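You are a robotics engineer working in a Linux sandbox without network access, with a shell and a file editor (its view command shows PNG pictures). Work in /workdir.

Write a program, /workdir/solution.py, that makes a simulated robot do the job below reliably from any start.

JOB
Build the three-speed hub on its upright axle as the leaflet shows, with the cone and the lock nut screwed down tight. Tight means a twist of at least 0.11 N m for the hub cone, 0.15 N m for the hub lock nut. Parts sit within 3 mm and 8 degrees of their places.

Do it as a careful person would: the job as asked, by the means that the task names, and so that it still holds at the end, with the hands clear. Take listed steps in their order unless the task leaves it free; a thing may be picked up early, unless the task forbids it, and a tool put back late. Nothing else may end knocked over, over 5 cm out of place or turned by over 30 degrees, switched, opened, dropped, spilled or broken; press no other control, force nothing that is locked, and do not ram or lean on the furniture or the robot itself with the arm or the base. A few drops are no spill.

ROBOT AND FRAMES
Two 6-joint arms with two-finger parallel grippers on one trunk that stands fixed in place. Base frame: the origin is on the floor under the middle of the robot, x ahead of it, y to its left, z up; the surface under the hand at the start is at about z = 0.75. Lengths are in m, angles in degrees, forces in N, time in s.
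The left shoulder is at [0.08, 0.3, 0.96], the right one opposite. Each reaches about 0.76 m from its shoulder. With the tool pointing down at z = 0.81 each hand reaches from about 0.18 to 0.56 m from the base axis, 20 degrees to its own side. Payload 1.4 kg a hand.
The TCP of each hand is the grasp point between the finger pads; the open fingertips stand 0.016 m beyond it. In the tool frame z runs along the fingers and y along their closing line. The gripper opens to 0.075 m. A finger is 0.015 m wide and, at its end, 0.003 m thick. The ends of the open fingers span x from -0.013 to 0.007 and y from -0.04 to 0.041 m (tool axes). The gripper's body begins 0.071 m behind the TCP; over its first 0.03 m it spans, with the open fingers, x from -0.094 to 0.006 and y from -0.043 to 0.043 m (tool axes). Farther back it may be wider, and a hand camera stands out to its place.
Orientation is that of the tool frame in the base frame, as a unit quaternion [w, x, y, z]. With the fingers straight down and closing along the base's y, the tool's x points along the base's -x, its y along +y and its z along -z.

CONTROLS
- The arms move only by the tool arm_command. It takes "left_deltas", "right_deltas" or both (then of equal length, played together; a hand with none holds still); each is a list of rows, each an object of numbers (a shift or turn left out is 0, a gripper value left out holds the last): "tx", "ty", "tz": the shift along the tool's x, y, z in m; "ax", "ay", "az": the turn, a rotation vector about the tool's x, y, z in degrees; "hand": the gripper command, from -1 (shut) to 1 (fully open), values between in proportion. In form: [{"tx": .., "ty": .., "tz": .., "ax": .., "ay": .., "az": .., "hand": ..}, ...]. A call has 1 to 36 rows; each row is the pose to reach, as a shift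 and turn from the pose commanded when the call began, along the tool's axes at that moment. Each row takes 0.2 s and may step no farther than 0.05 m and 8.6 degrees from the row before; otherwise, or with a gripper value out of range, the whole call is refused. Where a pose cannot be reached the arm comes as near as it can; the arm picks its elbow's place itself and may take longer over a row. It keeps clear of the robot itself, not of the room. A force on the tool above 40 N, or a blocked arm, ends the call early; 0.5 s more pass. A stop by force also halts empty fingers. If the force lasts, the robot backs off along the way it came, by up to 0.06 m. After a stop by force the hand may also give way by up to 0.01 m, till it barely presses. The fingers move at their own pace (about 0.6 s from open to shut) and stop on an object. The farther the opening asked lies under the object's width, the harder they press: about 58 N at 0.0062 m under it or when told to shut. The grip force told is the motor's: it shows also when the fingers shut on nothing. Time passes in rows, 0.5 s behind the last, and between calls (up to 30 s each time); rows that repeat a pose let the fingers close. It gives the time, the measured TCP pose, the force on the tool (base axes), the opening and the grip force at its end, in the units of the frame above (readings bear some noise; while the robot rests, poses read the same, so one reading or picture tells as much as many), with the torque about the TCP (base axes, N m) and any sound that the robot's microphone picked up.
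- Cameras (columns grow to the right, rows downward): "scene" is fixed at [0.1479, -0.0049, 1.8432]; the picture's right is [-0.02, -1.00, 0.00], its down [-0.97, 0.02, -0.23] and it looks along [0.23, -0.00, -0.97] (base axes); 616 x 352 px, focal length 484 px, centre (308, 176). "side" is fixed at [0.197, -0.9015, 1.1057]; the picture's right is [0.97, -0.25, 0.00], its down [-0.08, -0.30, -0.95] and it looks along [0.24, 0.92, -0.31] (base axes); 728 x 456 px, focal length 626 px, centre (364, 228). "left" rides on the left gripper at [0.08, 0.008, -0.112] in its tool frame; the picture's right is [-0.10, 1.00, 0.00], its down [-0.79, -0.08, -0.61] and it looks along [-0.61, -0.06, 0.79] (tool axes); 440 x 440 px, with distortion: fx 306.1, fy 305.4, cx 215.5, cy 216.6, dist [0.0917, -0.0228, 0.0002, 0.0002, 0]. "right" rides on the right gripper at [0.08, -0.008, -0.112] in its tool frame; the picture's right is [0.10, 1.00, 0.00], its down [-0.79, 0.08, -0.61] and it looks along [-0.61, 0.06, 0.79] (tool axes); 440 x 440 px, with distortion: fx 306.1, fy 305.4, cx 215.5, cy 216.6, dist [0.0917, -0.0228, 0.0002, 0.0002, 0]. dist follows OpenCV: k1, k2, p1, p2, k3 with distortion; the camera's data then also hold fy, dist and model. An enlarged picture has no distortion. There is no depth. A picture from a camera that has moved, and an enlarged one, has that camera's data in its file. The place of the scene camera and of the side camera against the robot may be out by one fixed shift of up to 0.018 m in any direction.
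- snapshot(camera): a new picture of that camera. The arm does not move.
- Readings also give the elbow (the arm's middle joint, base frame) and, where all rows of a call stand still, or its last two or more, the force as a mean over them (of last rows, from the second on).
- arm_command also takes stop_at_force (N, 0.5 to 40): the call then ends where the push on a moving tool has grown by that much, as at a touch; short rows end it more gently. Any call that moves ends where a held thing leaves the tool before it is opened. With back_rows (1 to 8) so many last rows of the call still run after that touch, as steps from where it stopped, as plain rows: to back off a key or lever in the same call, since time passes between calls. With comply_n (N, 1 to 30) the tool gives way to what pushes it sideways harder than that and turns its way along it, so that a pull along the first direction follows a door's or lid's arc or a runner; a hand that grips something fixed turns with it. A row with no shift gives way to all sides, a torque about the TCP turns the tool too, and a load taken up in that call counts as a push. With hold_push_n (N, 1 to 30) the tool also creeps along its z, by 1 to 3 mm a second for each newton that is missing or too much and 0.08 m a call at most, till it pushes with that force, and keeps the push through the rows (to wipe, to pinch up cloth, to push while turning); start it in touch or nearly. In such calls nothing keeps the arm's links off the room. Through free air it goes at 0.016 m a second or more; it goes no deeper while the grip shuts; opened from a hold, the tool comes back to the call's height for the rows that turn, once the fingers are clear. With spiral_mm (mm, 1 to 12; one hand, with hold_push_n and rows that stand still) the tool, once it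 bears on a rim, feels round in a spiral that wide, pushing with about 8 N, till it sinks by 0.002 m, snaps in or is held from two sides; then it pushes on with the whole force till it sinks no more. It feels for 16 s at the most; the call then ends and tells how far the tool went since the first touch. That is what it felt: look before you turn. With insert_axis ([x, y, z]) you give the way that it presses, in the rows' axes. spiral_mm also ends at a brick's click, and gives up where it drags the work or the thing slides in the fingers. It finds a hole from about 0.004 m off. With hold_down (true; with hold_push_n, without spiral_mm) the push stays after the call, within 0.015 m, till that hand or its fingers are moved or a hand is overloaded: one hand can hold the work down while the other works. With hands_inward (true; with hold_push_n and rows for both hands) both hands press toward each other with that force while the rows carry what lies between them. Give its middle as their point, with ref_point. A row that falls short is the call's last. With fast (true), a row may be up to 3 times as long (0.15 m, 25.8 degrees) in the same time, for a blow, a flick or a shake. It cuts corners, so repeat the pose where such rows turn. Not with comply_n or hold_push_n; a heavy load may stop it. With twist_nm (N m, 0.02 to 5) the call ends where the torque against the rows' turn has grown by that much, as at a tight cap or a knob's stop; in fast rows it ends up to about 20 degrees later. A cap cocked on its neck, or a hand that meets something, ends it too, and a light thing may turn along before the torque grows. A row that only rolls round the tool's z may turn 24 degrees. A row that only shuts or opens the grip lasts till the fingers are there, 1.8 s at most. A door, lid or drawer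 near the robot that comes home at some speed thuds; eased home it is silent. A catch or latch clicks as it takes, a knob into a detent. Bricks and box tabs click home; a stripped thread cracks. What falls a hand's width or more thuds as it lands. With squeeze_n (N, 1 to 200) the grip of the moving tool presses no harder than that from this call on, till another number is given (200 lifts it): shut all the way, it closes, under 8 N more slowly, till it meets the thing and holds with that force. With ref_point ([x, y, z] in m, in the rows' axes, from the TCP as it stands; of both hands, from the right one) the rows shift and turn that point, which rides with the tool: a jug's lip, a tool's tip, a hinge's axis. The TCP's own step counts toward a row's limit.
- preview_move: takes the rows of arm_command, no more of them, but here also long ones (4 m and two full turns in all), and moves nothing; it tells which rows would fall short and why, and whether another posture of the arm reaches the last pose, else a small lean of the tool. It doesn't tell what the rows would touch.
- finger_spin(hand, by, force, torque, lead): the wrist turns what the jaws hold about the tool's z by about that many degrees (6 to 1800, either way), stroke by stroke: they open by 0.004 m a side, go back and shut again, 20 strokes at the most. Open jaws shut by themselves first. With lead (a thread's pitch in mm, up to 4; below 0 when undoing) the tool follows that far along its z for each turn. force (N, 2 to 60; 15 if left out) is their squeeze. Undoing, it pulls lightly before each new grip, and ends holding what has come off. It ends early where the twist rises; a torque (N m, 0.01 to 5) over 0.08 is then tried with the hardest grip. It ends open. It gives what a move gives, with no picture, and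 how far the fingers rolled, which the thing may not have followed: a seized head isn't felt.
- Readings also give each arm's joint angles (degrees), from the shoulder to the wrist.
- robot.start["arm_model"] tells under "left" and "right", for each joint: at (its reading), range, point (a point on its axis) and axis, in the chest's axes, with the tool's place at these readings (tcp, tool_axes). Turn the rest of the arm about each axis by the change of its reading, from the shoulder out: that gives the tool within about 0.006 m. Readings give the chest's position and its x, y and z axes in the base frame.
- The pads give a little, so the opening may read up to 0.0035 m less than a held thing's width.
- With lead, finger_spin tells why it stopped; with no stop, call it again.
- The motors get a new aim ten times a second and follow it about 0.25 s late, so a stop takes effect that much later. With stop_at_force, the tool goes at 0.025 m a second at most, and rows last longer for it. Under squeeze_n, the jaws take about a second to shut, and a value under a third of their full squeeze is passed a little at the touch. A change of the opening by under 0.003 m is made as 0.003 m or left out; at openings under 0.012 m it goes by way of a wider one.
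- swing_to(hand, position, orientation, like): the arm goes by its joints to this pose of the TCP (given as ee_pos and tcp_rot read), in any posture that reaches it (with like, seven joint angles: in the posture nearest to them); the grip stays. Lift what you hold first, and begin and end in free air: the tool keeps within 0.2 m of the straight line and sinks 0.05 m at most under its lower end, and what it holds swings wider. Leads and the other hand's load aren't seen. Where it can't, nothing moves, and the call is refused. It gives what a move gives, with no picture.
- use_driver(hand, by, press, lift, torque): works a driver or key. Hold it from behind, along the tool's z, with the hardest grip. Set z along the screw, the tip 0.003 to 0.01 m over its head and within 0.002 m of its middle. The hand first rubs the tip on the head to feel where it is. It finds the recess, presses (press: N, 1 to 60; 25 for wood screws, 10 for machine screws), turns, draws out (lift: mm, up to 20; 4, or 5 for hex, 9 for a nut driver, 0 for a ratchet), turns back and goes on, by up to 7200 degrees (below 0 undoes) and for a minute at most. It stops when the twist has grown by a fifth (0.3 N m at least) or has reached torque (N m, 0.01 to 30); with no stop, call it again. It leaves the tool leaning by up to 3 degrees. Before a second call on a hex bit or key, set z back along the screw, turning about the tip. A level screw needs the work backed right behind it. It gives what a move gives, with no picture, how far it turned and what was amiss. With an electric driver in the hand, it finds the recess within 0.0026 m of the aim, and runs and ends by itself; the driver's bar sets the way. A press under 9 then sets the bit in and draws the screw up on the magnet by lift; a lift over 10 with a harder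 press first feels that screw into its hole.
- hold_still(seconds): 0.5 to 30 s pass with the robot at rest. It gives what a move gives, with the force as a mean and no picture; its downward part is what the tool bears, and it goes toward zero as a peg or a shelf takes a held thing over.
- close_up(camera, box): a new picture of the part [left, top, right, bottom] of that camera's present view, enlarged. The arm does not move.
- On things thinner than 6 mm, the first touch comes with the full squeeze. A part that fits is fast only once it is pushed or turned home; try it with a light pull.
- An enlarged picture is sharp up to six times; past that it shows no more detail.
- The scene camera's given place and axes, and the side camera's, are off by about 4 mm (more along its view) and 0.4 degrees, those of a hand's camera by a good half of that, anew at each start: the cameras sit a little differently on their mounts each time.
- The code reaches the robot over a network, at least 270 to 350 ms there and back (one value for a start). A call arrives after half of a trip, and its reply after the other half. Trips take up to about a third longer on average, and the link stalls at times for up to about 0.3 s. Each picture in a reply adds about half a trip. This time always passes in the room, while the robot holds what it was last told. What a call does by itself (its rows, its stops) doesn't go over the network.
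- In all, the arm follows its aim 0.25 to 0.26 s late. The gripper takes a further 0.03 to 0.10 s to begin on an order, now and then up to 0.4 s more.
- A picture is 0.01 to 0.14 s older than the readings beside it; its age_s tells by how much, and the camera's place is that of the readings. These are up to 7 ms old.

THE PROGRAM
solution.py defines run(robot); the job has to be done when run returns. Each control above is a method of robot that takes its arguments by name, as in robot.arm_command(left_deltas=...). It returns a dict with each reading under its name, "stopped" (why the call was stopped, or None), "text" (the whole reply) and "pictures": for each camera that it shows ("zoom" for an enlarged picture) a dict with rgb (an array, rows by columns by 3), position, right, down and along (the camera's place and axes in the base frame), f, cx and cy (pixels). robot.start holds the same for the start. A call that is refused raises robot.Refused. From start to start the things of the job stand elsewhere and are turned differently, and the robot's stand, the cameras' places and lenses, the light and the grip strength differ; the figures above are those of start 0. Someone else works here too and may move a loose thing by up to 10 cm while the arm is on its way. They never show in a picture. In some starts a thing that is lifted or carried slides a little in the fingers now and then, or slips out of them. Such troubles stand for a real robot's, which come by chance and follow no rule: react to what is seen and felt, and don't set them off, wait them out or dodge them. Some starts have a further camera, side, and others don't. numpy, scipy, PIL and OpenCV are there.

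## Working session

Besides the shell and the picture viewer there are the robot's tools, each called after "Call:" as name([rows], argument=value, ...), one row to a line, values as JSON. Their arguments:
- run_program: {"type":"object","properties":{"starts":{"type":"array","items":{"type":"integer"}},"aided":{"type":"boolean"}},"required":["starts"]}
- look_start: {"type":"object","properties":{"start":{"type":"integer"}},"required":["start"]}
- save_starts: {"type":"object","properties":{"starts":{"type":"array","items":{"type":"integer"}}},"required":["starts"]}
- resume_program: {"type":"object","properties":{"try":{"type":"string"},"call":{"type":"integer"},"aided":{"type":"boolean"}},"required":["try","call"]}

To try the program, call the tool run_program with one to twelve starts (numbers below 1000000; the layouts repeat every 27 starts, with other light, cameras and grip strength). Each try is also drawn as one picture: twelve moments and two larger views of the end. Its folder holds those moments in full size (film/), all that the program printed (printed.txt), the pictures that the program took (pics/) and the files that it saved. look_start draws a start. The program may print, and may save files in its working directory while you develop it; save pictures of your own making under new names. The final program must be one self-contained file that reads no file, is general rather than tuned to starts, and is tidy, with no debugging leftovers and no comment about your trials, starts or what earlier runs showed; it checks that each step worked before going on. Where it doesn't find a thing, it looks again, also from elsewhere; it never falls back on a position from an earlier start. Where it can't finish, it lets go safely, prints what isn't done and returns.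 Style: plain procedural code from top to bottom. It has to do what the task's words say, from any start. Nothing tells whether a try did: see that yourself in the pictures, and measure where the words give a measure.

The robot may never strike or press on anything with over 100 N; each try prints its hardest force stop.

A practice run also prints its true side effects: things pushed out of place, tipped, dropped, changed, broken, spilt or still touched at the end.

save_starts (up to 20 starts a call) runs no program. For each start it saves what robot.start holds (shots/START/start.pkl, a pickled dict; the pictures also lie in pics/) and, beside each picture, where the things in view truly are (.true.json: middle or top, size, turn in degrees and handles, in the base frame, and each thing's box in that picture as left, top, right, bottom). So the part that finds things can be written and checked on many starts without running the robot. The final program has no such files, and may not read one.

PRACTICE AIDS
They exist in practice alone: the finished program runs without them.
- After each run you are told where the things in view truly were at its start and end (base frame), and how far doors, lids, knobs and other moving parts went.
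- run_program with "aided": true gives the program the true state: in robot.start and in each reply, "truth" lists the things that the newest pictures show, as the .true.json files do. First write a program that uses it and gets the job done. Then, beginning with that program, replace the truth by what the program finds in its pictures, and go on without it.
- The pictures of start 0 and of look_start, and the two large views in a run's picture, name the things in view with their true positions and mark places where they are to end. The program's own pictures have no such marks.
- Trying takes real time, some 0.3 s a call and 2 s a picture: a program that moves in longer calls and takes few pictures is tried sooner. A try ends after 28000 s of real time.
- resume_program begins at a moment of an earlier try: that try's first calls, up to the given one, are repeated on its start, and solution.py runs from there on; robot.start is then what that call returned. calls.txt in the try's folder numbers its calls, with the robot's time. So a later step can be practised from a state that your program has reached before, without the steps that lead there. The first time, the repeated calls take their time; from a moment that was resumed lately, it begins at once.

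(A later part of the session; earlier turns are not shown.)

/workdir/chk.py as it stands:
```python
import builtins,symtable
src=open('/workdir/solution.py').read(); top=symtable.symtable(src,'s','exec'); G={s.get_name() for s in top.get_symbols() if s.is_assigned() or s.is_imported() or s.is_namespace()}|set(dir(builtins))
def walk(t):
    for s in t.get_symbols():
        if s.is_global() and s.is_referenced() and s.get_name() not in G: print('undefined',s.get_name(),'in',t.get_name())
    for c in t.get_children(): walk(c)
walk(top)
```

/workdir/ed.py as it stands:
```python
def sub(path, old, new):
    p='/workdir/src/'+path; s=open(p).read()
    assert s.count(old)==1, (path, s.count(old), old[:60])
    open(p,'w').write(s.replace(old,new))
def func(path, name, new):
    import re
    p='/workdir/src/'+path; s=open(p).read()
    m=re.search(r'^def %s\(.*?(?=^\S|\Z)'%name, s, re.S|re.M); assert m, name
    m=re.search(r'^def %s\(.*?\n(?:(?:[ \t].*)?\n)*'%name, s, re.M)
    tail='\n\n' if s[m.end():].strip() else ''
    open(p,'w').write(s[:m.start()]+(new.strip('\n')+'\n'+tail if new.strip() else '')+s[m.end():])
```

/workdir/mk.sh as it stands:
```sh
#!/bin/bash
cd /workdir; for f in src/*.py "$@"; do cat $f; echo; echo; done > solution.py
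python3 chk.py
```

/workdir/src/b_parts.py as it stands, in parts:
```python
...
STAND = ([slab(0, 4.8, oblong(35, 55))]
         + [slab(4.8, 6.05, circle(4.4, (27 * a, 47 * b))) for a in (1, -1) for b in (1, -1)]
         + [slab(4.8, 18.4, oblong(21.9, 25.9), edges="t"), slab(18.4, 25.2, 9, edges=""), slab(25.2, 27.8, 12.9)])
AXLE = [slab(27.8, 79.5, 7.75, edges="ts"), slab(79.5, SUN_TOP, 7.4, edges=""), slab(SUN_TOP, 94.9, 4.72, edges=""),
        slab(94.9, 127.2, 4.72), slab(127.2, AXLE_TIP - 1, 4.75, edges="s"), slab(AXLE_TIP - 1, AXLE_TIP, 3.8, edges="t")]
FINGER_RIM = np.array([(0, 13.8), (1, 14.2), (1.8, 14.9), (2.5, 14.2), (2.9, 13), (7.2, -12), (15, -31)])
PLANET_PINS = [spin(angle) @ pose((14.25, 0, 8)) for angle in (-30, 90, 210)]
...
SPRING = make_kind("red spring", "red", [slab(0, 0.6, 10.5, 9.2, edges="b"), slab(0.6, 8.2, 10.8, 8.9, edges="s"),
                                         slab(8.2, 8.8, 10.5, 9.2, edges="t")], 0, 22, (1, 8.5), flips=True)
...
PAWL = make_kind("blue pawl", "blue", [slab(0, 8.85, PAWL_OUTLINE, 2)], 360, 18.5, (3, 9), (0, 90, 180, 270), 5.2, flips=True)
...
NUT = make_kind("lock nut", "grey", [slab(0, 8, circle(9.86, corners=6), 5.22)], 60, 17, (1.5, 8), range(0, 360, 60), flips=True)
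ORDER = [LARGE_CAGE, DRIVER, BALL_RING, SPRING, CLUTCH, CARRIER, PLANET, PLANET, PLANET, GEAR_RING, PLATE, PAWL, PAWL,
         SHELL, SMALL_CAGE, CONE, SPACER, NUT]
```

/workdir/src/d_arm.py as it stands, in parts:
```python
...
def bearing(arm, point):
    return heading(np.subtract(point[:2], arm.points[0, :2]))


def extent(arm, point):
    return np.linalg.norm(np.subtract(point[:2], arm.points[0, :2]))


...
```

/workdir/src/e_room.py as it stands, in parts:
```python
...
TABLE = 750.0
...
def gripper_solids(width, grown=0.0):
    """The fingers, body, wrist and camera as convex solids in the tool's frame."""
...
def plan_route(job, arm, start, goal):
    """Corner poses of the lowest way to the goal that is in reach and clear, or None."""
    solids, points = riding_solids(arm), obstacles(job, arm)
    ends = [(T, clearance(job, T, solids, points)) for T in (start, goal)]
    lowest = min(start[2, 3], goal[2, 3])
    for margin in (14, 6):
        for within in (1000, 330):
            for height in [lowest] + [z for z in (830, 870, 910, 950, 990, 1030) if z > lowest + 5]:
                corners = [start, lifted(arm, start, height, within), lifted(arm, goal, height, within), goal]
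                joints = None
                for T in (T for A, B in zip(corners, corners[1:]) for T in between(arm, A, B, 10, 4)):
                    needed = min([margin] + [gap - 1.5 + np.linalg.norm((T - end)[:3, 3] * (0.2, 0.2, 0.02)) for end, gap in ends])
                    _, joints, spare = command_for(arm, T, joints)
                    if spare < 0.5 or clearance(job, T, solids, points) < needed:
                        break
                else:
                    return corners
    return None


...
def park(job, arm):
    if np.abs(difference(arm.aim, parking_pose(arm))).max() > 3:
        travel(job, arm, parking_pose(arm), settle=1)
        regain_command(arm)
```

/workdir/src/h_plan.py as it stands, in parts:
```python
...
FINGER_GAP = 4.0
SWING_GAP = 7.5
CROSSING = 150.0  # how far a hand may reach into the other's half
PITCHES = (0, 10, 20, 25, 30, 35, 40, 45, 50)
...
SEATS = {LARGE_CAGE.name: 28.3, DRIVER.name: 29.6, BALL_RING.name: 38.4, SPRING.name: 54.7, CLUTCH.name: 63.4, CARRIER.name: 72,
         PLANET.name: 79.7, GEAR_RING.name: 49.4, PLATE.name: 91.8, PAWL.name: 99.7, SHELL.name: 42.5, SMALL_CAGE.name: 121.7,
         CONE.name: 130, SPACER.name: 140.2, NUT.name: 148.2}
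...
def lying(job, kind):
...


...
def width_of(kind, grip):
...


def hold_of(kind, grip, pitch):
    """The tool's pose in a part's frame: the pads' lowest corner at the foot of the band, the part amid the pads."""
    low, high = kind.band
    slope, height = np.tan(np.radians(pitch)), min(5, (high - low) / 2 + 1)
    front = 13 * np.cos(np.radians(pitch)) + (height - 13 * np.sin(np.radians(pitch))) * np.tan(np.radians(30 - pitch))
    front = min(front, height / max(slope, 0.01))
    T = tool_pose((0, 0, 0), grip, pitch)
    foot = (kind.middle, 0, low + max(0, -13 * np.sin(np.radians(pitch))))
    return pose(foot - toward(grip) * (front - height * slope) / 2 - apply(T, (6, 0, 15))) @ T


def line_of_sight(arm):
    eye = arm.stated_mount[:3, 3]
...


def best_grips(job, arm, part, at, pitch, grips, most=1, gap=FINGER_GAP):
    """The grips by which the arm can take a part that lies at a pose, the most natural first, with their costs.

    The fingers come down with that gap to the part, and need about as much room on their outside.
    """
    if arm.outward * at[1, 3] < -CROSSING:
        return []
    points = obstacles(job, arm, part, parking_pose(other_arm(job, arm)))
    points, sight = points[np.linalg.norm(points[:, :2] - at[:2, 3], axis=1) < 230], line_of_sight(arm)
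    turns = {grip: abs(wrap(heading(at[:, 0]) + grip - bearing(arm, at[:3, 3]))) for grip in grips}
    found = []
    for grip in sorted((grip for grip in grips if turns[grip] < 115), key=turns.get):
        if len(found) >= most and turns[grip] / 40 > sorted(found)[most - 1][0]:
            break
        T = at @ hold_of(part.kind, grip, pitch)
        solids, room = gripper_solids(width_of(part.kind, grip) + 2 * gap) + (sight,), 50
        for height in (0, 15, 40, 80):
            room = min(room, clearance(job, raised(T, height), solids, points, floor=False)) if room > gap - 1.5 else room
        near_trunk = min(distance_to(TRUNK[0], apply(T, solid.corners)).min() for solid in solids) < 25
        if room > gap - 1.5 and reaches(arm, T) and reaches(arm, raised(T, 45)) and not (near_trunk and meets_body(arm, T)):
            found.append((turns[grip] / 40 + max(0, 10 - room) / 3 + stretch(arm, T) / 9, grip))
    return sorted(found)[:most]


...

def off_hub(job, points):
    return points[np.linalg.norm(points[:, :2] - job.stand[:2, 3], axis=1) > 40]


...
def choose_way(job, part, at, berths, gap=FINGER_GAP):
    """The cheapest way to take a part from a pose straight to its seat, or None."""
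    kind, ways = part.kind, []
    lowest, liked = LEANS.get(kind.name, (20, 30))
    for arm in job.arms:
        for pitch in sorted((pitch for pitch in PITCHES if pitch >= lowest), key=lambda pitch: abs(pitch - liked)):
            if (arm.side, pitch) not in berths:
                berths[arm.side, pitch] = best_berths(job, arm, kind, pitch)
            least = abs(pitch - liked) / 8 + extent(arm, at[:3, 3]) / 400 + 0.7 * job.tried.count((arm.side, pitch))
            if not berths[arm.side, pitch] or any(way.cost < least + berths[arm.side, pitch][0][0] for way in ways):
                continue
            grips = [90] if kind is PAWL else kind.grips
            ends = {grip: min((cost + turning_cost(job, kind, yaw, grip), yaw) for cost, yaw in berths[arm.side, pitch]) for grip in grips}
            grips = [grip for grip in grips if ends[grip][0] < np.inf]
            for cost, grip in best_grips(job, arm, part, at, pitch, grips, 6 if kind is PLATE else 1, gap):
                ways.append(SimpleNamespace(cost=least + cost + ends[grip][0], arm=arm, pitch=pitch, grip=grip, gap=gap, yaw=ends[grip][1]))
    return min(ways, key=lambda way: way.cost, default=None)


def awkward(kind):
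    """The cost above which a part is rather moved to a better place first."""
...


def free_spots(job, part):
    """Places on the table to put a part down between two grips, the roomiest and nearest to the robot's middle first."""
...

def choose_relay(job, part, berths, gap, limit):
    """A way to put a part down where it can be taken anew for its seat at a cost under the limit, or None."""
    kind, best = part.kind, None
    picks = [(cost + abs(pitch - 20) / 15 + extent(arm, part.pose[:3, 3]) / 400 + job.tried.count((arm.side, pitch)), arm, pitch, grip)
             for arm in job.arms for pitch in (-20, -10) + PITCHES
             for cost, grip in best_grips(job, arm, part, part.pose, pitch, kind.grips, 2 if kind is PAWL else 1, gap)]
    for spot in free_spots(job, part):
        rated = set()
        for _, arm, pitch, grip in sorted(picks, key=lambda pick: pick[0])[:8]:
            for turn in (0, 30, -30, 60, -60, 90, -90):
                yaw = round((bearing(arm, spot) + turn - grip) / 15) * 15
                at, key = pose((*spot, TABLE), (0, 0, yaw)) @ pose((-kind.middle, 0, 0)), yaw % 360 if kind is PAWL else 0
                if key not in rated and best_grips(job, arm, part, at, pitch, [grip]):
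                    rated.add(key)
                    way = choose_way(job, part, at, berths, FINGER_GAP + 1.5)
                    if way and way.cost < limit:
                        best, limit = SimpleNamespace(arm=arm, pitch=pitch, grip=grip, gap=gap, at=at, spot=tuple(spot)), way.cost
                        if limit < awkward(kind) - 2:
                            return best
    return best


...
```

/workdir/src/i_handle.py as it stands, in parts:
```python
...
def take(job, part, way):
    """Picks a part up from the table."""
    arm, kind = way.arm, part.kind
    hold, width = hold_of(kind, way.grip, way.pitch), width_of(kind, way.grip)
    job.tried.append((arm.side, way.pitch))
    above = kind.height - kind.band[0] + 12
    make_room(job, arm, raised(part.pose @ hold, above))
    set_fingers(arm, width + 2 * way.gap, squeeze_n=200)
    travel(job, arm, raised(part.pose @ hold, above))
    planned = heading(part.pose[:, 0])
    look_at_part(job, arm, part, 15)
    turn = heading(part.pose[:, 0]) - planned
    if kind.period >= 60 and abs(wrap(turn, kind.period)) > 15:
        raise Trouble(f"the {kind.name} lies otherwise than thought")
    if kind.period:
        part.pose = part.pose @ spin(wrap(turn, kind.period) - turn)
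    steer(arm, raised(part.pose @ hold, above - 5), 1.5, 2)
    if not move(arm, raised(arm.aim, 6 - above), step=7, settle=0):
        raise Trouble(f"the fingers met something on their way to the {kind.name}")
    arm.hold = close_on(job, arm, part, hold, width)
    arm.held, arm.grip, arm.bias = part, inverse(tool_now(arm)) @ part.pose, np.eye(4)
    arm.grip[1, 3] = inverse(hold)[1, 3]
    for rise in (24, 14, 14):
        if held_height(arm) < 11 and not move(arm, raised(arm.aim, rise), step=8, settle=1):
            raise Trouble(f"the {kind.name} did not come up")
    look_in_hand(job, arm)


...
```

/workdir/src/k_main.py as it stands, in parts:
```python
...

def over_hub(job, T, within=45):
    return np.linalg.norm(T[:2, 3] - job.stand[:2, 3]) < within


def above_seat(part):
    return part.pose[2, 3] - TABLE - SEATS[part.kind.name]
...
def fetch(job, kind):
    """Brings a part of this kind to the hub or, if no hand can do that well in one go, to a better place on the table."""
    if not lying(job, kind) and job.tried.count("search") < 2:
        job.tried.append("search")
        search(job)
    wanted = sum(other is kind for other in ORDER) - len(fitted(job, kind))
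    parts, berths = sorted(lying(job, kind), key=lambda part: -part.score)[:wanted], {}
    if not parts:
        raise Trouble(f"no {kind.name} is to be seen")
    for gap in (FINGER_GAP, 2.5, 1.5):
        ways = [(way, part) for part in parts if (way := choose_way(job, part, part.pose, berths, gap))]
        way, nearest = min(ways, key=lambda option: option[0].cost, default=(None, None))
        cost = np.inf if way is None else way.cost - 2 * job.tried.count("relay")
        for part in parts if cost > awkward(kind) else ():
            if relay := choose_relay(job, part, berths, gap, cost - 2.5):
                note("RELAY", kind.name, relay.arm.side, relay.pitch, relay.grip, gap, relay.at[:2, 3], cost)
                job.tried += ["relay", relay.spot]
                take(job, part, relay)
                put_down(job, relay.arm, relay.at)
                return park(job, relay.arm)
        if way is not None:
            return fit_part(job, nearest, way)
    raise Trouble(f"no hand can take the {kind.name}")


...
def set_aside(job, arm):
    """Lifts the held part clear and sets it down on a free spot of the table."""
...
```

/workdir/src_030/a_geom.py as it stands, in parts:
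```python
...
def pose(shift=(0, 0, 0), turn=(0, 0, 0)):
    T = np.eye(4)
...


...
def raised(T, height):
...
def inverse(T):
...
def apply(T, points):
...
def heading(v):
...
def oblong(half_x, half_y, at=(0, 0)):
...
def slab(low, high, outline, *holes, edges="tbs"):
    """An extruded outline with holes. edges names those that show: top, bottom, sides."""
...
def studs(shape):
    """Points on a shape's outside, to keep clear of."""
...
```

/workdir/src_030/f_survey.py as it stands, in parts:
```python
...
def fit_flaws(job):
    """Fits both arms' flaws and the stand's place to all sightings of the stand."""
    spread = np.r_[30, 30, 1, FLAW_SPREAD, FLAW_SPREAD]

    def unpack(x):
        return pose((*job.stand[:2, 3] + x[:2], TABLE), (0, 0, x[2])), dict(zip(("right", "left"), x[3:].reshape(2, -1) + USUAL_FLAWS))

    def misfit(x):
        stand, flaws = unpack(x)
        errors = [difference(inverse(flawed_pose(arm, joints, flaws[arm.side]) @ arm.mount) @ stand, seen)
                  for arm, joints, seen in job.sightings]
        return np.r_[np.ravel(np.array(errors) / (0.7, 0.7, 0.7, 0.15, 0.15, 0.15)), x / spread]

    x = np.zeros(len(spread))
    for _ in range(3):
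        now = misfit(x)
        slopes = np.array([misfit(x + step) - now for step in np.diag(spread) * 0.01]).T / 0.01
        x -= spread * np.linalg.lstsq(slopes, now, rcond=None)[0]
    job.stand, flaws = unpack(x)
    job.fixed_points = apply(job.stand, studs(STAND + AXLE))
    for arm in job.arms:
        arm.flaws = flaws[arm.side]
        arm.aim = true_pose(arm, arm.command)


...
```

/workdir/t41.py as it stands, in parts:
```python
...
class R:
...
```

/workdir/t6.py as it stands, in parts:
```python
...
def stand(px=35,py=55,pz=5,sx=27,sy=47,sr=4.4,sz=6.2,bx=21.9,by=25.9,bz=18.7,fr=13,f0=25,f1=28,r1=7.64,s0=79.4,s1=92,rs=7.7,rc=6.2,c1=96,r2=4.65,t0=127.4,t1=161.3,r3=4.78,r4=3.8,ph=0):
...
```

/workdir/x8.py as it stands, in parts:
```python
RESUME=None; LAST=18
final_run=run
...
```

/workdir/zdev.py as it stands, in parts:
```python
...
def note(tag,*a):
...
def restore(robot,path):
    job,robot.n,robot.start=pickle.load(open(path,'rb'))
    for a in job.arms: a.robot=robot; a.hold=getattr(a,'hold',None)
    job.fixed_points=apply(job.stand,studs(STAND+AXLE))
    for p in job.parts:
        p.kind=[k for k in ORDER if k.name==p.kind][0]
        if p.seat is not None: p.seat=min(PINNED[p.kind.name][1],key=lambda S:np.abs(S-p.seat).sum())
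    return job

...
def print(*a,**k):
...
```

```bash
cd /workdir; cat > e1.py <<'E'
from ed import *
sub('src/b_parts.py','''FINGER_RIM =''','''STAND_POINTS = studs(STAND + AXLE + [slab(4, 4.8, oblong(35 - inset, 55 - inset)) for inset in (2.5, 5, 8)])
FINGER_RIM =''')
sub('src/f_survey.py','apply(job.stand, studs(STAND + AXLE))','apply(job.stand, STAND_POINTS)')
sub('zdev.py','apply(job.stand,studs(STAND+AXLE))','apply(job.stand,STAND_POINTS)')
sub('src/h_plan.py','''CROSSING =''','''OVER_BASE = 5.4  # the height at which the fingertips pass over the stand's base plate
CROSSING =''')
sub('src/h_plan.py','''def hold_of(kind, grip, pitch):
    """The tool's pose in a part's frame: the pads' lowest corner at the foot of the band, the part amid the pads."""
    low, high = kind.band
''','''def hold_of(kind, grip, pitch, lowest=0.0):
    """The tool's pose in a part's frame: the pads' lowest corner at the foot of the band, the part amid the pads."""
    low, high = max(kind.band[0], lowest), kind.band[1]
''')
sub('src/h_plan.py','most=1, gap=FINGER_GAP):','most=1, gap=FINGER_GAP, lowest=0.0):')
sub('src/h_plan.py','''    The fingers come down with that gap to the part, and need about as much room on their outside.
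''','''    The fingers come down with that gap to the part, no lower than lowest, and need about as much room on their outside.
''')
sub('src/h_plan.py','''    points, sight = points[np.linalg.norm(points[:, :2] - at[:2, 3], axis=1) < 230], line_of_sight(arm)
''','''    points = points[(np.linalg.norm(points[:, :2] - at[:2, 3], axis=1) < 230) & (points[:, 2] > TABLE + lowest - 0.3)]
''')
sub('src/h_plan.py','''        T = at @ hold_of(part.kind, grip, pitch)
        solids, room = gripper_solids(width_of(part.kind, grip) + 2 * gap) + (sight,), 50''','''        T = at @ hold_of(part.kind, grip, pitch, lowest)
        solids, room = gripper_solids(width_of(part.kind, grip) + 2 * gap) + (sight,), 50''')
sub('src/h_plan.py','''    found = []
    for grip in sorted((grip for''','''    found, sight = [], line_of_sight(arm)
    for grip in sorted((grip for''')
sub('src/h_plan.py','''ways.append(SimpleNamespace(cost=least + cost + ends[grip][0], arm=arm, pitch=pitch, grip=grip, gap=gap, yaw=ends[grip][1]))''',
'''ways.append(SimpleNamespace(cost=least + cost + ends[grip][0], arm=arm, pitch=pitch, grip=grip, gap=gap, lowest=0.0,
                                            yaw=ends[grip][1]))''')
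func('src/h_plan.py','choose_relay','''def picks(job, part, gap, lowest=0.0):
    """The ways in which a hand can take a part from the table, wherever it is to go."""
    for pitch in PITCHES + (-10, -20):
        for arm in job.arms:
            least = abs(pitch - 20) / 15 + extent(arm, part.pose[:3, 3]) / 400 + job.tried.count((arm.side, pitch))
            for cost, grip in best_grips(job, arm, part, part.pose, pitch, part.kind.grips, 2 if part.kind is PAWL else 1, gap, lowest):
                yield SimpleNamespace(cost=least + cost, arm=arm, pitch=pitch, grip=grip, gap=gap, lowest=lowest)


def choose_relay(job, part, berths, gap, limit):
    """A way to put a part down where it can be taken anew for its seat at a cost under the limit, or None."""
    kind, best = part.kind, None
    options = sorted(picks(job, part, gap), key=lambda pick: pick.cost)[:8]
    for spot in free_spots(job, part):
        rated = set()
        for pick in options:
            for turn in (0, 30, -30, 60, -60, 90, -90):
                yaw = round((bearing(pick.arm, spot) + turn - pick.grip) / 15) * 15
                at, key = pose((*spot, TABLE), (0, 0, yaw)) @ pose((-kind.middle, 0, 0)), yaw % 360 if kind is PAWL else 0
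                if key not in rated and best_grips(job, pick.arm, part, at, pick.pitch, [pick.grip]):
                    rated.add(key)
                    way = choose_way(job, part, at, berths, FINGER_GAP + 1.5)
                    if way and way.cost < limit:
                        best, limit = SimpleNamespace(**vars(pick), at=at, spot=tuple(spot)), way.cost
                        if limit < awkward(kind) - 2:
                            return best
    return best


def hemmed_in(job, part):
    """Tells whether a part lies so near the stand that the hub, as it will be when the part is due, keeps the fingers from it."""
    due = ORDER.index(part.kind)
    hub = [SimpleNamespace(kind=kind, pose=raised(job.stand, SEATS[kind.name])) for kind in ORDER[:due]]
    then = SimpleNamespace(**{**vars(job), "parts": hub + [other for other in job.parts if ORDER.index(other.kind) >= due]})
    return over_hub(job, part.pose, 130) and not any(picks(then, part, 2.5))


def choose_rescue(job):
    """A part that has to be moved away from the stand while it still can, and the way to take it; or None."""
    for part in job.parts:
        if not part.fitted and hemmed_in(job, part):
            for gap, lowest in ((FINGER_GAP, 0), (2.5, 0), (FINGER_GAP, OVER_BASE), (2.5, OVER_BASE), (1.5, 0), (1.5, OVER_BASE)):
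                if options := list(picks(job, part, gap, lowest)):
                    return part, min(options, key=lambda pick: pick.cost)
    return None
''')
sub('src/k_main.py','''def over_hub(job, T, within=45):
    return np.linalg.norm(T[:2, 3] - job.stand[:2, 3]) < within


''','')
sub('src/h_plan.py','''def off_hub(''','''def over_hub(job, T, within=45):
    return np.linalg.norm(T[:2, 3] - job.stand[:2, 3]) < within


def off_hub(''')
sub('src/k_main.py','''    wanted = sum(other is kind''','''    if job.tried.count("rescue") < 3 and (rescue := choose_rescue(job)):
        part, pick = rescue
        note("RESCUE", part.kind.name, pick.arm.side, pick.pitch, pick.grip, pick.gap, pick.lowest)
        job.tried.append("rescue")
        take(job, part, pick)
        set_aside(job, pick.arm)
        return park(job, pick.arm)
    wanted = sum(other is kind''')
sub('src/i_handle.py','hold_of(kind, way.grip, way.pitch), width_of','hold_of(kind, way.grip, way.pitch, way.lowest), width_of')
sub('src/i_handle.py','squeeze_n=200)\n    travel','squeeze_n=15 if way.lowest else 200)\n    travel')
E
python3 e1.py; ./mk.sh zdev.py x8.py
cat > t58.py <<'E'
exec(open('t41.py').read().split('def dry')[0])
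for path in sorted(glob.glob('runs/030_*/cp_0.pkl')+glob.glob('runs/027_*/cp_0.pkl')):
    job=restore(R(),path); job.tried=[]; t=time.time()
    near=[(p.kind.name,round(np.linalg.norm(p.pose[:2,3]-job.stand[:2,3])),hemmed_in(job,p)) for p in job.parts if over_hub(job,p.pose,130)]
    r=choose_rescue(job)
    print(path[5:-9],len(near),[n for n in near if n[2]],r and (r[0].kind.name,r[1].arm.side,r[1].pitch,r[1].grip,r[1].gap,r[1].lowest,round(r[1].cost,1)),round(time.time()-t,1))
E
python3 t58.py
```

```text
Traceback (most recent call last):
  File "/workdir/e1.py", line 2, in <module>
    sub('src/b_parts.py','''FINGER_RIM =''','''STAND_POINTS = studs(STAND + AXLE + [slab(4, 4.8, oblong(35 - inset, 55 - inset)) for inset in (2.5, 5, 8)])
    ~~~^^^^^^^^^^^^^^^^^^^^^^^^^^^^^^^^^^^^^^^^^^^^^^^^^^^^^^^^^^^^^^^^^^^^^^^^^^^^^^^^^^^^^^^^^^^^^^^^^^^^^^^^^^^^^^^^^^^^^^^^^^^^^^^^^^^^^^^^^^^^^^^^^^^^
  File "/workdir/ed.py", line 2, in sub
    p='/workdir/src/'+path; s=open(p).read()
                              ~~~~^^^
FileNotFoundError: [Errno 2] No such file or directory: '/workdir/src/src/b_parts.py'
Traceback (most recent call last):
  File "/workdir/t58.py", line 4, in <module>
    near=[(p.kind.name,round(np.linalg.norm(p.pose[:2,3]-job.stand[:2,3])),hemmed_in(job,p)) for p in job.parts if over_hub(job,p.pose,130)]
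                                                                           ^^^^^^^^^
NameError: name 'hemmed_in' is not defined. Did you mean: 'home_in'?
```

```bash
cd /workdir; sed -i "s#'src/#'#; s#sub('zdev.py'#sub('../zdev.py'#" e1.py; python3 e1.py; ./mk.sh zdev.py x8.py; python3 t58.py
```

```text
027_start1 4 [('blue pawl', 47, True)] ('blue pawl', 'left', 45, 180, 4.0, 5.4, np.float64(4.7)) 0.5
027_start2 4 [] None 0.4
027_start30 5 [] None 0.3
027_start31 5 [] None 0.4
027_start32 5 [] None 2.8
027_start34 5 [] None 0.7
027_start35 2 [] None 0.1
027_start36 5 [('red spring', 59, True)] ('red spring', 'left', 20, 310, 4.0, 5.4, np.float64(2.7)) 3.6
027_start6 3 [] None 1.2
030_start11 5 [] None 1.8
030_start12 5 [] None 1.0
030_start13 5 [] None 1.8
030_start14 4 [] None 2.1
030_start15 3 [] None 0.7
030_start16 5 [] None 2.1
030_start17 2 [] None 0.4
030_start18 6 [('lock nut', 43, True)] ('lock nut', 'left', -20, 60, 4.0, 5.4, np.float64(10.2)) 2.9
030_start19 2 [] None 1.2
030_start20 4 [] None 1.3
030_start21 3 [] None 0.4
030_start37 6 [] None 2.1
```

```bash
cd /workdir; grep -hE "WAY|RELAY" runs/027_start1/log.txt | grep -i pawl; grep -hE "WAY|RELAY" runs/027_start36/log.txt | grep -i spring
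cat > t59.py <<'E'
exec(open('t41.py').read().split('def dry')[0])
for path,kind in (('027_start1',PAWL),('027_start36',SPRING),('030_start18',NUT)):
    job=restore(R(),f'runs/{path}/cp_0.pkl'); job.tried=[]
    part=min(lying(job,kind),key=lambda p:np.linalg.norm(p.pose[:2,3]-job.stand[:2,3]))
    L=inverse(job.stand)@part.pose
    print(path,'stand',job.stand[:2,3].round(),round(heading(job.stand[:,0])),'local',L[:2,3].round(1),round(heading(L[:,0])))
    due = ORDER.index(part.kind)
    hub = [SimpleNamespace(kind=kind, pose=raised(job.stand, SEATS[kind.name])) for kind in ORDER[:due]]
    then = SimpleNamespace(**{**vars(job), "parts": hub + [other for other in job.parts if ORDER.index(other.kind) >= due]})
    for nm,J in (('now',job),('then',then)):
      for gap,low in ((4,0),(2.5,0),(1.5,0),(4,5.4),(2.5,5.4)):
        print('  ',nm,gap,low,[(p.arm.side[0],p.pitch,p.grip,round(float(p.cost),1)) for p in sorted(picks(J,part,gap,low),key=lambda p:p.cost)[:4]])
E
python3 t59.py
```

```text
732 999 WAY pawl plate right 30 10 4.0 -2.33 3.76
794 1076 RELAY blue pawl right 20 270 4.0 [325.02 -29.5]
821 1120 WAY blue pawl left 30 90 4.0 -9.17 3.56
865 1181 RELAY blue pawl right 45 270 1.5 [325.02 -9.5]
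896 1225 WAY blue pawl left 30 90 4.0 -19.17 5.85
288 376 WAY red spring right 45 100 2.5 16.89 6.39
368 478 WAY red spring left 45 20 4.0 -19.34 2.02
429 558 WAY red spring left 40 20 4.0 -19.34 1.92
027_start1 stand [438.  -8.] 0 local [-41.5  22.9] 109
   now 4 0 []
   now 2.5 0 []
   now 1.5 0 [('r', 40, 270, 6.2), ('r', 45, 270, 6.5), ('r', 50, 270, 6.9), ('l', 40, 270, 7.0)]
   now 4 5.4 [('l', 45, 180, 4.7), ('l', 50, 180, 4.9), ('r', 10, 0, 5.1), ('r', 45, 270, 5.2)]
   now 2.5 5.4 [('l', 45, 180, 4.5), ('l', 50, 180, 4.8), ('r', 10, 0, 4.8), ('r', 50, 270, 5.0)]
   then 4 0 []
   then 2.5 0 []
   then 1.5 0 [('r', 45, 270, 6.5), ('r', 50, 270, 6.9), ('l', 45, 270, 7.3), ('l', 50, 270, 7.7)]
   then 4 5.4 [('l', 45, 180, 4.7), ('l', 50, 180, 4.9), ('l', 40, 180, 5.5)]
   then 2.5 5.4 [('l', 45, 180, 4.5), ('l', 50, 180, 4.8), ('l', 40, 180, 5.5), ('r', 45, 270, 5.9)]
027_start36 stand [442. -13.] -1 local [-46.1 -37. ] 1
   now 4 0 []
   now 2.5 0 []
   now 1.5 0 [('l', 40, 340, 6.2), ('l', 45, 340, 6.5), ('l', 50, 340, 6.9)]
   now 4 5.4 [('l', 20, 310, 2.7), ('l', 25, 310, 3.0), ('l', 30, 310, 3.2), ('l', 10, 310, 3.4)]
   now 2.5 5.4 [('l', 20, 310, 2.7), ('l', 25, 310, 3.0), ('l', 35, 310, 3.1), ('l', 30, 310, 3.1)]
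   then 4 0 []
   then 2.5 0 []
   then 1.5 0 [('l', 40, 340, 6.2), ('l', 45, 340, 6.5), ('l', 50, 340, 6.9)]
   then 4 5.4 [('l', 20, 310, 2.7), ('l', 25, 310, 3.0), ('l', 30, 310, 3.2), ('l', 35, 310, 3.5)]
   then 2.5 5.4 [('l', 20, 310, 2.7), ('l', 25, 310, 3.0), ('l', 35, 310, 3.1), ('l', 30, 310, 3.1)]
030_start18 stand [489. 107.] 2 local [42.9 -7.2] 13
   now 4 0 []
   now 2.5 0 []
   now 1.5 0 []
   now 4 5.4 [('l', -20, 60, 10.2)]
   now 2.5 5.4 [('l', 10, 300, 7.1), ('l', -10, 60, 9.9), ('l', -20, 60, 10.0)]
   then 4 0 []
   then 2.5 0 []
   then 1.5 0 []
   then 4 5.4 []
   then 2.5 5.4 []
```

```bash
cd /workdir; cat > e1.py <<'E'
from ed import *
sub('h_plan.py','least = abs(pitch - 20) / 15 + extent','least = (abs(pitch) / 10 if lowest else abs(pitch - 20) / 15) + extent')
func('h_plan.py','choose_rescue','''def choose_rescue(job):
    """A part that has to be moved away from the stand while it still can, and the way to take it; or None."""
    styles = ((0, FINGER_GAP, 0), (1, 2.5, 0), (2, FINGER_GAP, OVER_BASE), (2.5, 2.5, OVER_BASE), (3, 1.5, 0), (5, 1.5, OVER_BASE))
    for part in job.parts:
        if not part.fitted and hemmed_in(job, part):
            if options := [(pick.cost + cost, pick) for cost, gap, lowest in styles for pick in picks(job, part, gap, lowest)]:
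                return part, min(options, key=lambda option: option[0])[1]
    return None
''')
E
python3 e1.py; awk 'length>150' src/*.py | wc -l; sed "s/^RESUME=None; LAST=18/RESUME=('030_start18',0); LAST=1/" x8.py > x9.py; ./mk.sh zdev.py x9.py; grep CHECKPOINT runs/030_start18/log.txt runs/027_start1/log.txt runs/027_start36/log.txt | grep "CHECKPOINT 0"; cat sm.sh
```

```text
5
runs/030_start18/log.txt:CHECKPOINT 0 call 111 t 159.0
runs/027_start1/log.txt:CHECKPOINT 0 call 117 t 173.3
runs/027_start36/log.txt:CHECKPOINT 0 call 108 t 150.3
#!/bin/bash
# summary of a run
for d in /workdir/runs/$1_start*; do echo "== ${d##*/} $(grep -c CHECKPOINT $d/log.txt)cp $(grep -o "STAND.*" $d/log.txt|cut -c7-22) wig $(grep -c wiggle $d/log.txt) $(tail -1 $d/log.txt)"
awk '/CHECKPOINT/{cp=$2} /^[0-9]+ /{n=$1} /MISSING \[\] 18/{next} /torque grew/{next} /Trouble|Not done|RELAY|HUNG|FAILED|MISSING|Error|\[call|ASIDE/{print "  cp" cp " c" n " " $0}' $d/log.txt | cut -c1-${2:-130} | awk '{k=$0; sub(/^ *cp[0-9]* c[0-9]* /,"",k); if(k==p){r++} else {if(r)print "     x" r; r=0; print}; p=k} END{if(r)print "     x" r}' | head -${3:-14}; done
```

Call:
resume_program(try="030_start18", call=111)

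```text
start 18: the program ran to its end; ended at 323 s after 97 calls; force stops 0; side effects: none; picture: runs/031_start18/film.png
truly, at the start (base frame, m): large hub ball cage middle [0.608, 0.103, 0.753], turned 44.0 degrees; sprocket driver middle [0.575, 0.323, 0.762], turned -20.0 degrees; brass ball ring middle [0.463, 0.412, 0.756], turned -146.0 degrees; red clutch spring middle [0.344, 0.193, 0.754], turned -179.0 degrees; sliding clutch middle [0.494, 0.241, 0.754], turned 46.0 degrees; planet carrier middle [0.685, 0.387, 0.764], turned 128.0 degrees; toothed gear ring middle [0.409, 0.137, 0.771], turned 145.0 degrees; pawl plate middle [0.387, 0.275, 0.759], turned -159.0 degrees; hub shell middle [0.433, -0.222, 0.792], turned 77.0 degrees; small hub ball cage middle [0.525, -0.029, 0.753], turned 9.0 degrees; green axle spacer middle [0.599, -0.21, 0.754], turned 161.0 degrees; planet gear middle [0.618, 0.253, 0.756], turned -144.0 degrees; planet gear middle [0.448, 0.077, 0.756], turned 84.0 degrees; blue pawl middle [0.563, -0.051, 0.755], turned -60.0 degrees; blue pawl middle [0.435, -0.06, 0.755], turned -65.0 degrees; hub cone middle [0.526, 0.167, 0.755], turned -84.0 degrees
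truly, at the end (base frame, m): large hub ball cage middle [0.495, 0.095, 0.782], turned 59.0 degrees; sprocket driver middle [0.575, 0.323, 0.762], turned -20.0 degrees; brass ball ring middle [0.463, 0.412, 0.756], turned -146.0 degrees; red clutch spring middle [0.344, 0.193, 0.754], turned -179.0 degrees; sliding clutch middle [0.494, 0.241, 0.754], turned 46.0 degrees; planet carrier middle [0.685, 0.387, 0.764], turned 128.0 degrees; toothed gear ring middle [0.409, 0.137, 0.771], turned 145.0 degrees; pawl plate middle [0.387, 0.275, 0.759], turned -159.0 degrees; hub shell middle [0.433, -0.222, 0.792], turned 77.0 degrees; small hub ball cage middle [0.525, -0.029, 0.753], turned 9.0 degrees; green axle spacer middle [0.599, -0.21, 0.754], turned 161.0 degrees; planet gear middle [0.618, 0.253, 0.756], turned -144.0 degrees; planet gear middle [0.448, 0.077, 0.756], turned 84.0 degrees; blue pawl middle [0.563, -0.051, 0.755], turned -60.0 degrees; blue pawl middle [0.435, -0.06, 0.755], turned -65.0 degrees; hub cone middle [0.526, 0.167, 0.755], turned -84.0 degrees
```

```bash
cd /workdir; head -40 runs/031_start18/log.txt | cut -c1-200; ls runs/031_start18/*.jpg | head -12
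```

```text
111 160 RESCUE lock nut left 10 300 2.5 5.4
Trouble: the left arm has no clear way.
114 168 RESCUE lock nut left 10 300 2.5 5.4
Trouble: the left arm has no clear way.
115 170 RESCUE lock nut left -10 60 2.5 5.4
118 179 look left lock nut 0.89 [2.01 -7.61 0.77 0.14 -0.15 -1.09]
119 182 steer [0.4 -9.7 -6.] [0.8 0.3 0.1] [0.8 0.3 0.1 -0.3 -0.1 -0.3]
121 184 steer [0.9 0.1 -3.4] [0.6 -0.1 0.9] [0.6 -0.1 0.9 -0.2 -0.3 -0.4]
122 184 look left lock nut 0.88 [0.72 0.64 -0.58 0.23 0.13 0.24]
123 186 steer [1.4 0.6 0.3] [-0.6 0. -0.6] [-0.6 0. -0.6 -0.1 -0.4 0.]
124 186 look left lock nut 0.86 [0.82 0.29 0.38 0.26 0.22 0.1]
125 188 width 16.3 13.1
127 190 hand left lock nut 0.72 [0.14 0.18 -0.41 0.05 -0.32 -0.13]
128 192 adrift left False [-0.26 0.81 -6.28 0.17 0.23 -0.16]
Trouble: the left arm has no clear way.
129 193 adrift left False [-0.25 0.71 -6.18 0.17 0.23 -0.16]
134 206 adrift left False [12.73 -0.6 0.69 -0.64 -3.44 0.01]
142 221 lower -2 [0.3 0.8 21.4 0.9] [0.4 1.5 15.4 -0.1] [0.2 -0.2 9.8 1.] [0.1 -0.1 3.5 0.3] [0.4 -0.5 1.4 3.2] [0.6 -0.2 1.3 2.9]
146 225 look left lock nut 0.88 [1.95 -0.39 1.97 -0.2 -0.17 0.03]
149 233 WAY large ball cage left 45 330 4.0 -14.24 2.1
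152 239 look left large ball cage 0.62 [0.8 -4.74 -1.8 -0.04 0.03 0.]
153 241 steer [0.9 -5.6 -9.8] [1. -0.4 0.9] [1. -0.4 0.9 0.1 0. 0.1]
156 244 steer [-0.6 0.2 -1.3] [-0.8 0.3 -1.6] [-0.7 -0.2 0.1] [-0.7 -0.2 0.1 0.3 0.5 0.]
157 244 look left large ball cage 0.61 [-0.04 0.13 0.01 -0.08 0.02 0.]
158 247 width 24.1 49.8
160 248 hand left large ball cage 0.44 [5.18 -3.31 -0.25 -0.31 -0.93 -0.]
164 259 anchor right stand 0.84 [-1.07 -0.07 -0.67 -0.14 0.12 0.03]
165 259 hand left large ball cage 0.46 [1.44 -0.57 -1.22 -0.05 0.21 -0.]
167 259 measure [-0.2 -0.3 0. 0.2 0.1 -0. -0.2 1. 0.5 0.1 0.1 -0.3] [0.45 0.59 0.18 0.65]
167 259 line up [-0.18 0.75 -10.08 -0.23 -0.77 0.]
170 268 steer [0.1 -0. -4.5] [-0.7 -1.7 -0.9] [0.2 0.2 -0.5] [0.2 0.2 -0.5 0.2 0.6 -0.1]
172 268 measure [0.1 0. -0. 0. 0. 0. -0.5 0.7 1. 0.2 0.2 0.1] [0.45 0.44 0.17 0.73]
172 268 line up [0.24 0.54 -1.11 0.18 0.58 0.]
176 274 lower 155.9 [-0.8 0.1 162.6 1.] [1. -0.6 160.1 2.2] [2.5 -1.9 157.5 2.4] [2.4 -2. 156.3 4.2]
178 278 lower 99.3 [0.2 0.2 121.8 0.8] [0.2 -0.3 98.4 2.1]
180 278 measure [-0. 0.7 0.2 -1.1 0.8 -0. -1.5 1.3 1. -0. 0.2 -0.2] [0.38 0.63 0.12 0.85]
180 278 line up [-1.32 1.54 -3.02 1.49 0.15 -0.]
184 288 steer [-1.5 0.3 -1.] [-1.2 -0. -2.4] [-1.4 0.7 0.8] [-1.4 0.2 -0.9] [-1.4 0.2 -0.9 -0.1 -0. 0.1]
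186 288 measure [-1.2 -0.2 0.1 1. -0.9 -0. -2.4 1.9 1.8 -0. 0.3 -0.1] [0.42 0.57 0.26 0.84]
186 288 line up [0.72 -0.24 -1.86 -1.11 0.85 -0.01]
runs/031_start18/n0118_look.jpg
runs/031_start18/n0122_look.jpg
runs/031_start18/n0124_look.jpg
runs/031_start18/n0127_hand.jpg
runs/031_start18/n0146_look.jpg
runs/031_start18/n0152_look.jpg
runs/031_start18/n0157_look.jpg
runs/031_start18/n0160_hand.jpg
runs/031_start18/n0164_anchor.jpg
runs/031_start18/n0165_hand.jpg
runs/031_start18/n0167_measure.jpg
runs/031_start18/n0172_measure.jpg
```

```bash
cd /workdir; cat > e1.py <<'E'
from ed import *
sub('e_room.py','for margin in (14, 6):','for margin, widening in ((14, (0.2, 0.2, 0.02)), (6, (0.12, 0.12, 0.004))):')
sub('e_room.py','* (0.2, 0.2, 0.02)) for end','* widening) for end')
E
python3 e1.py; ./mk.sh zdev.py x8.py
```

```text
(no output)
```

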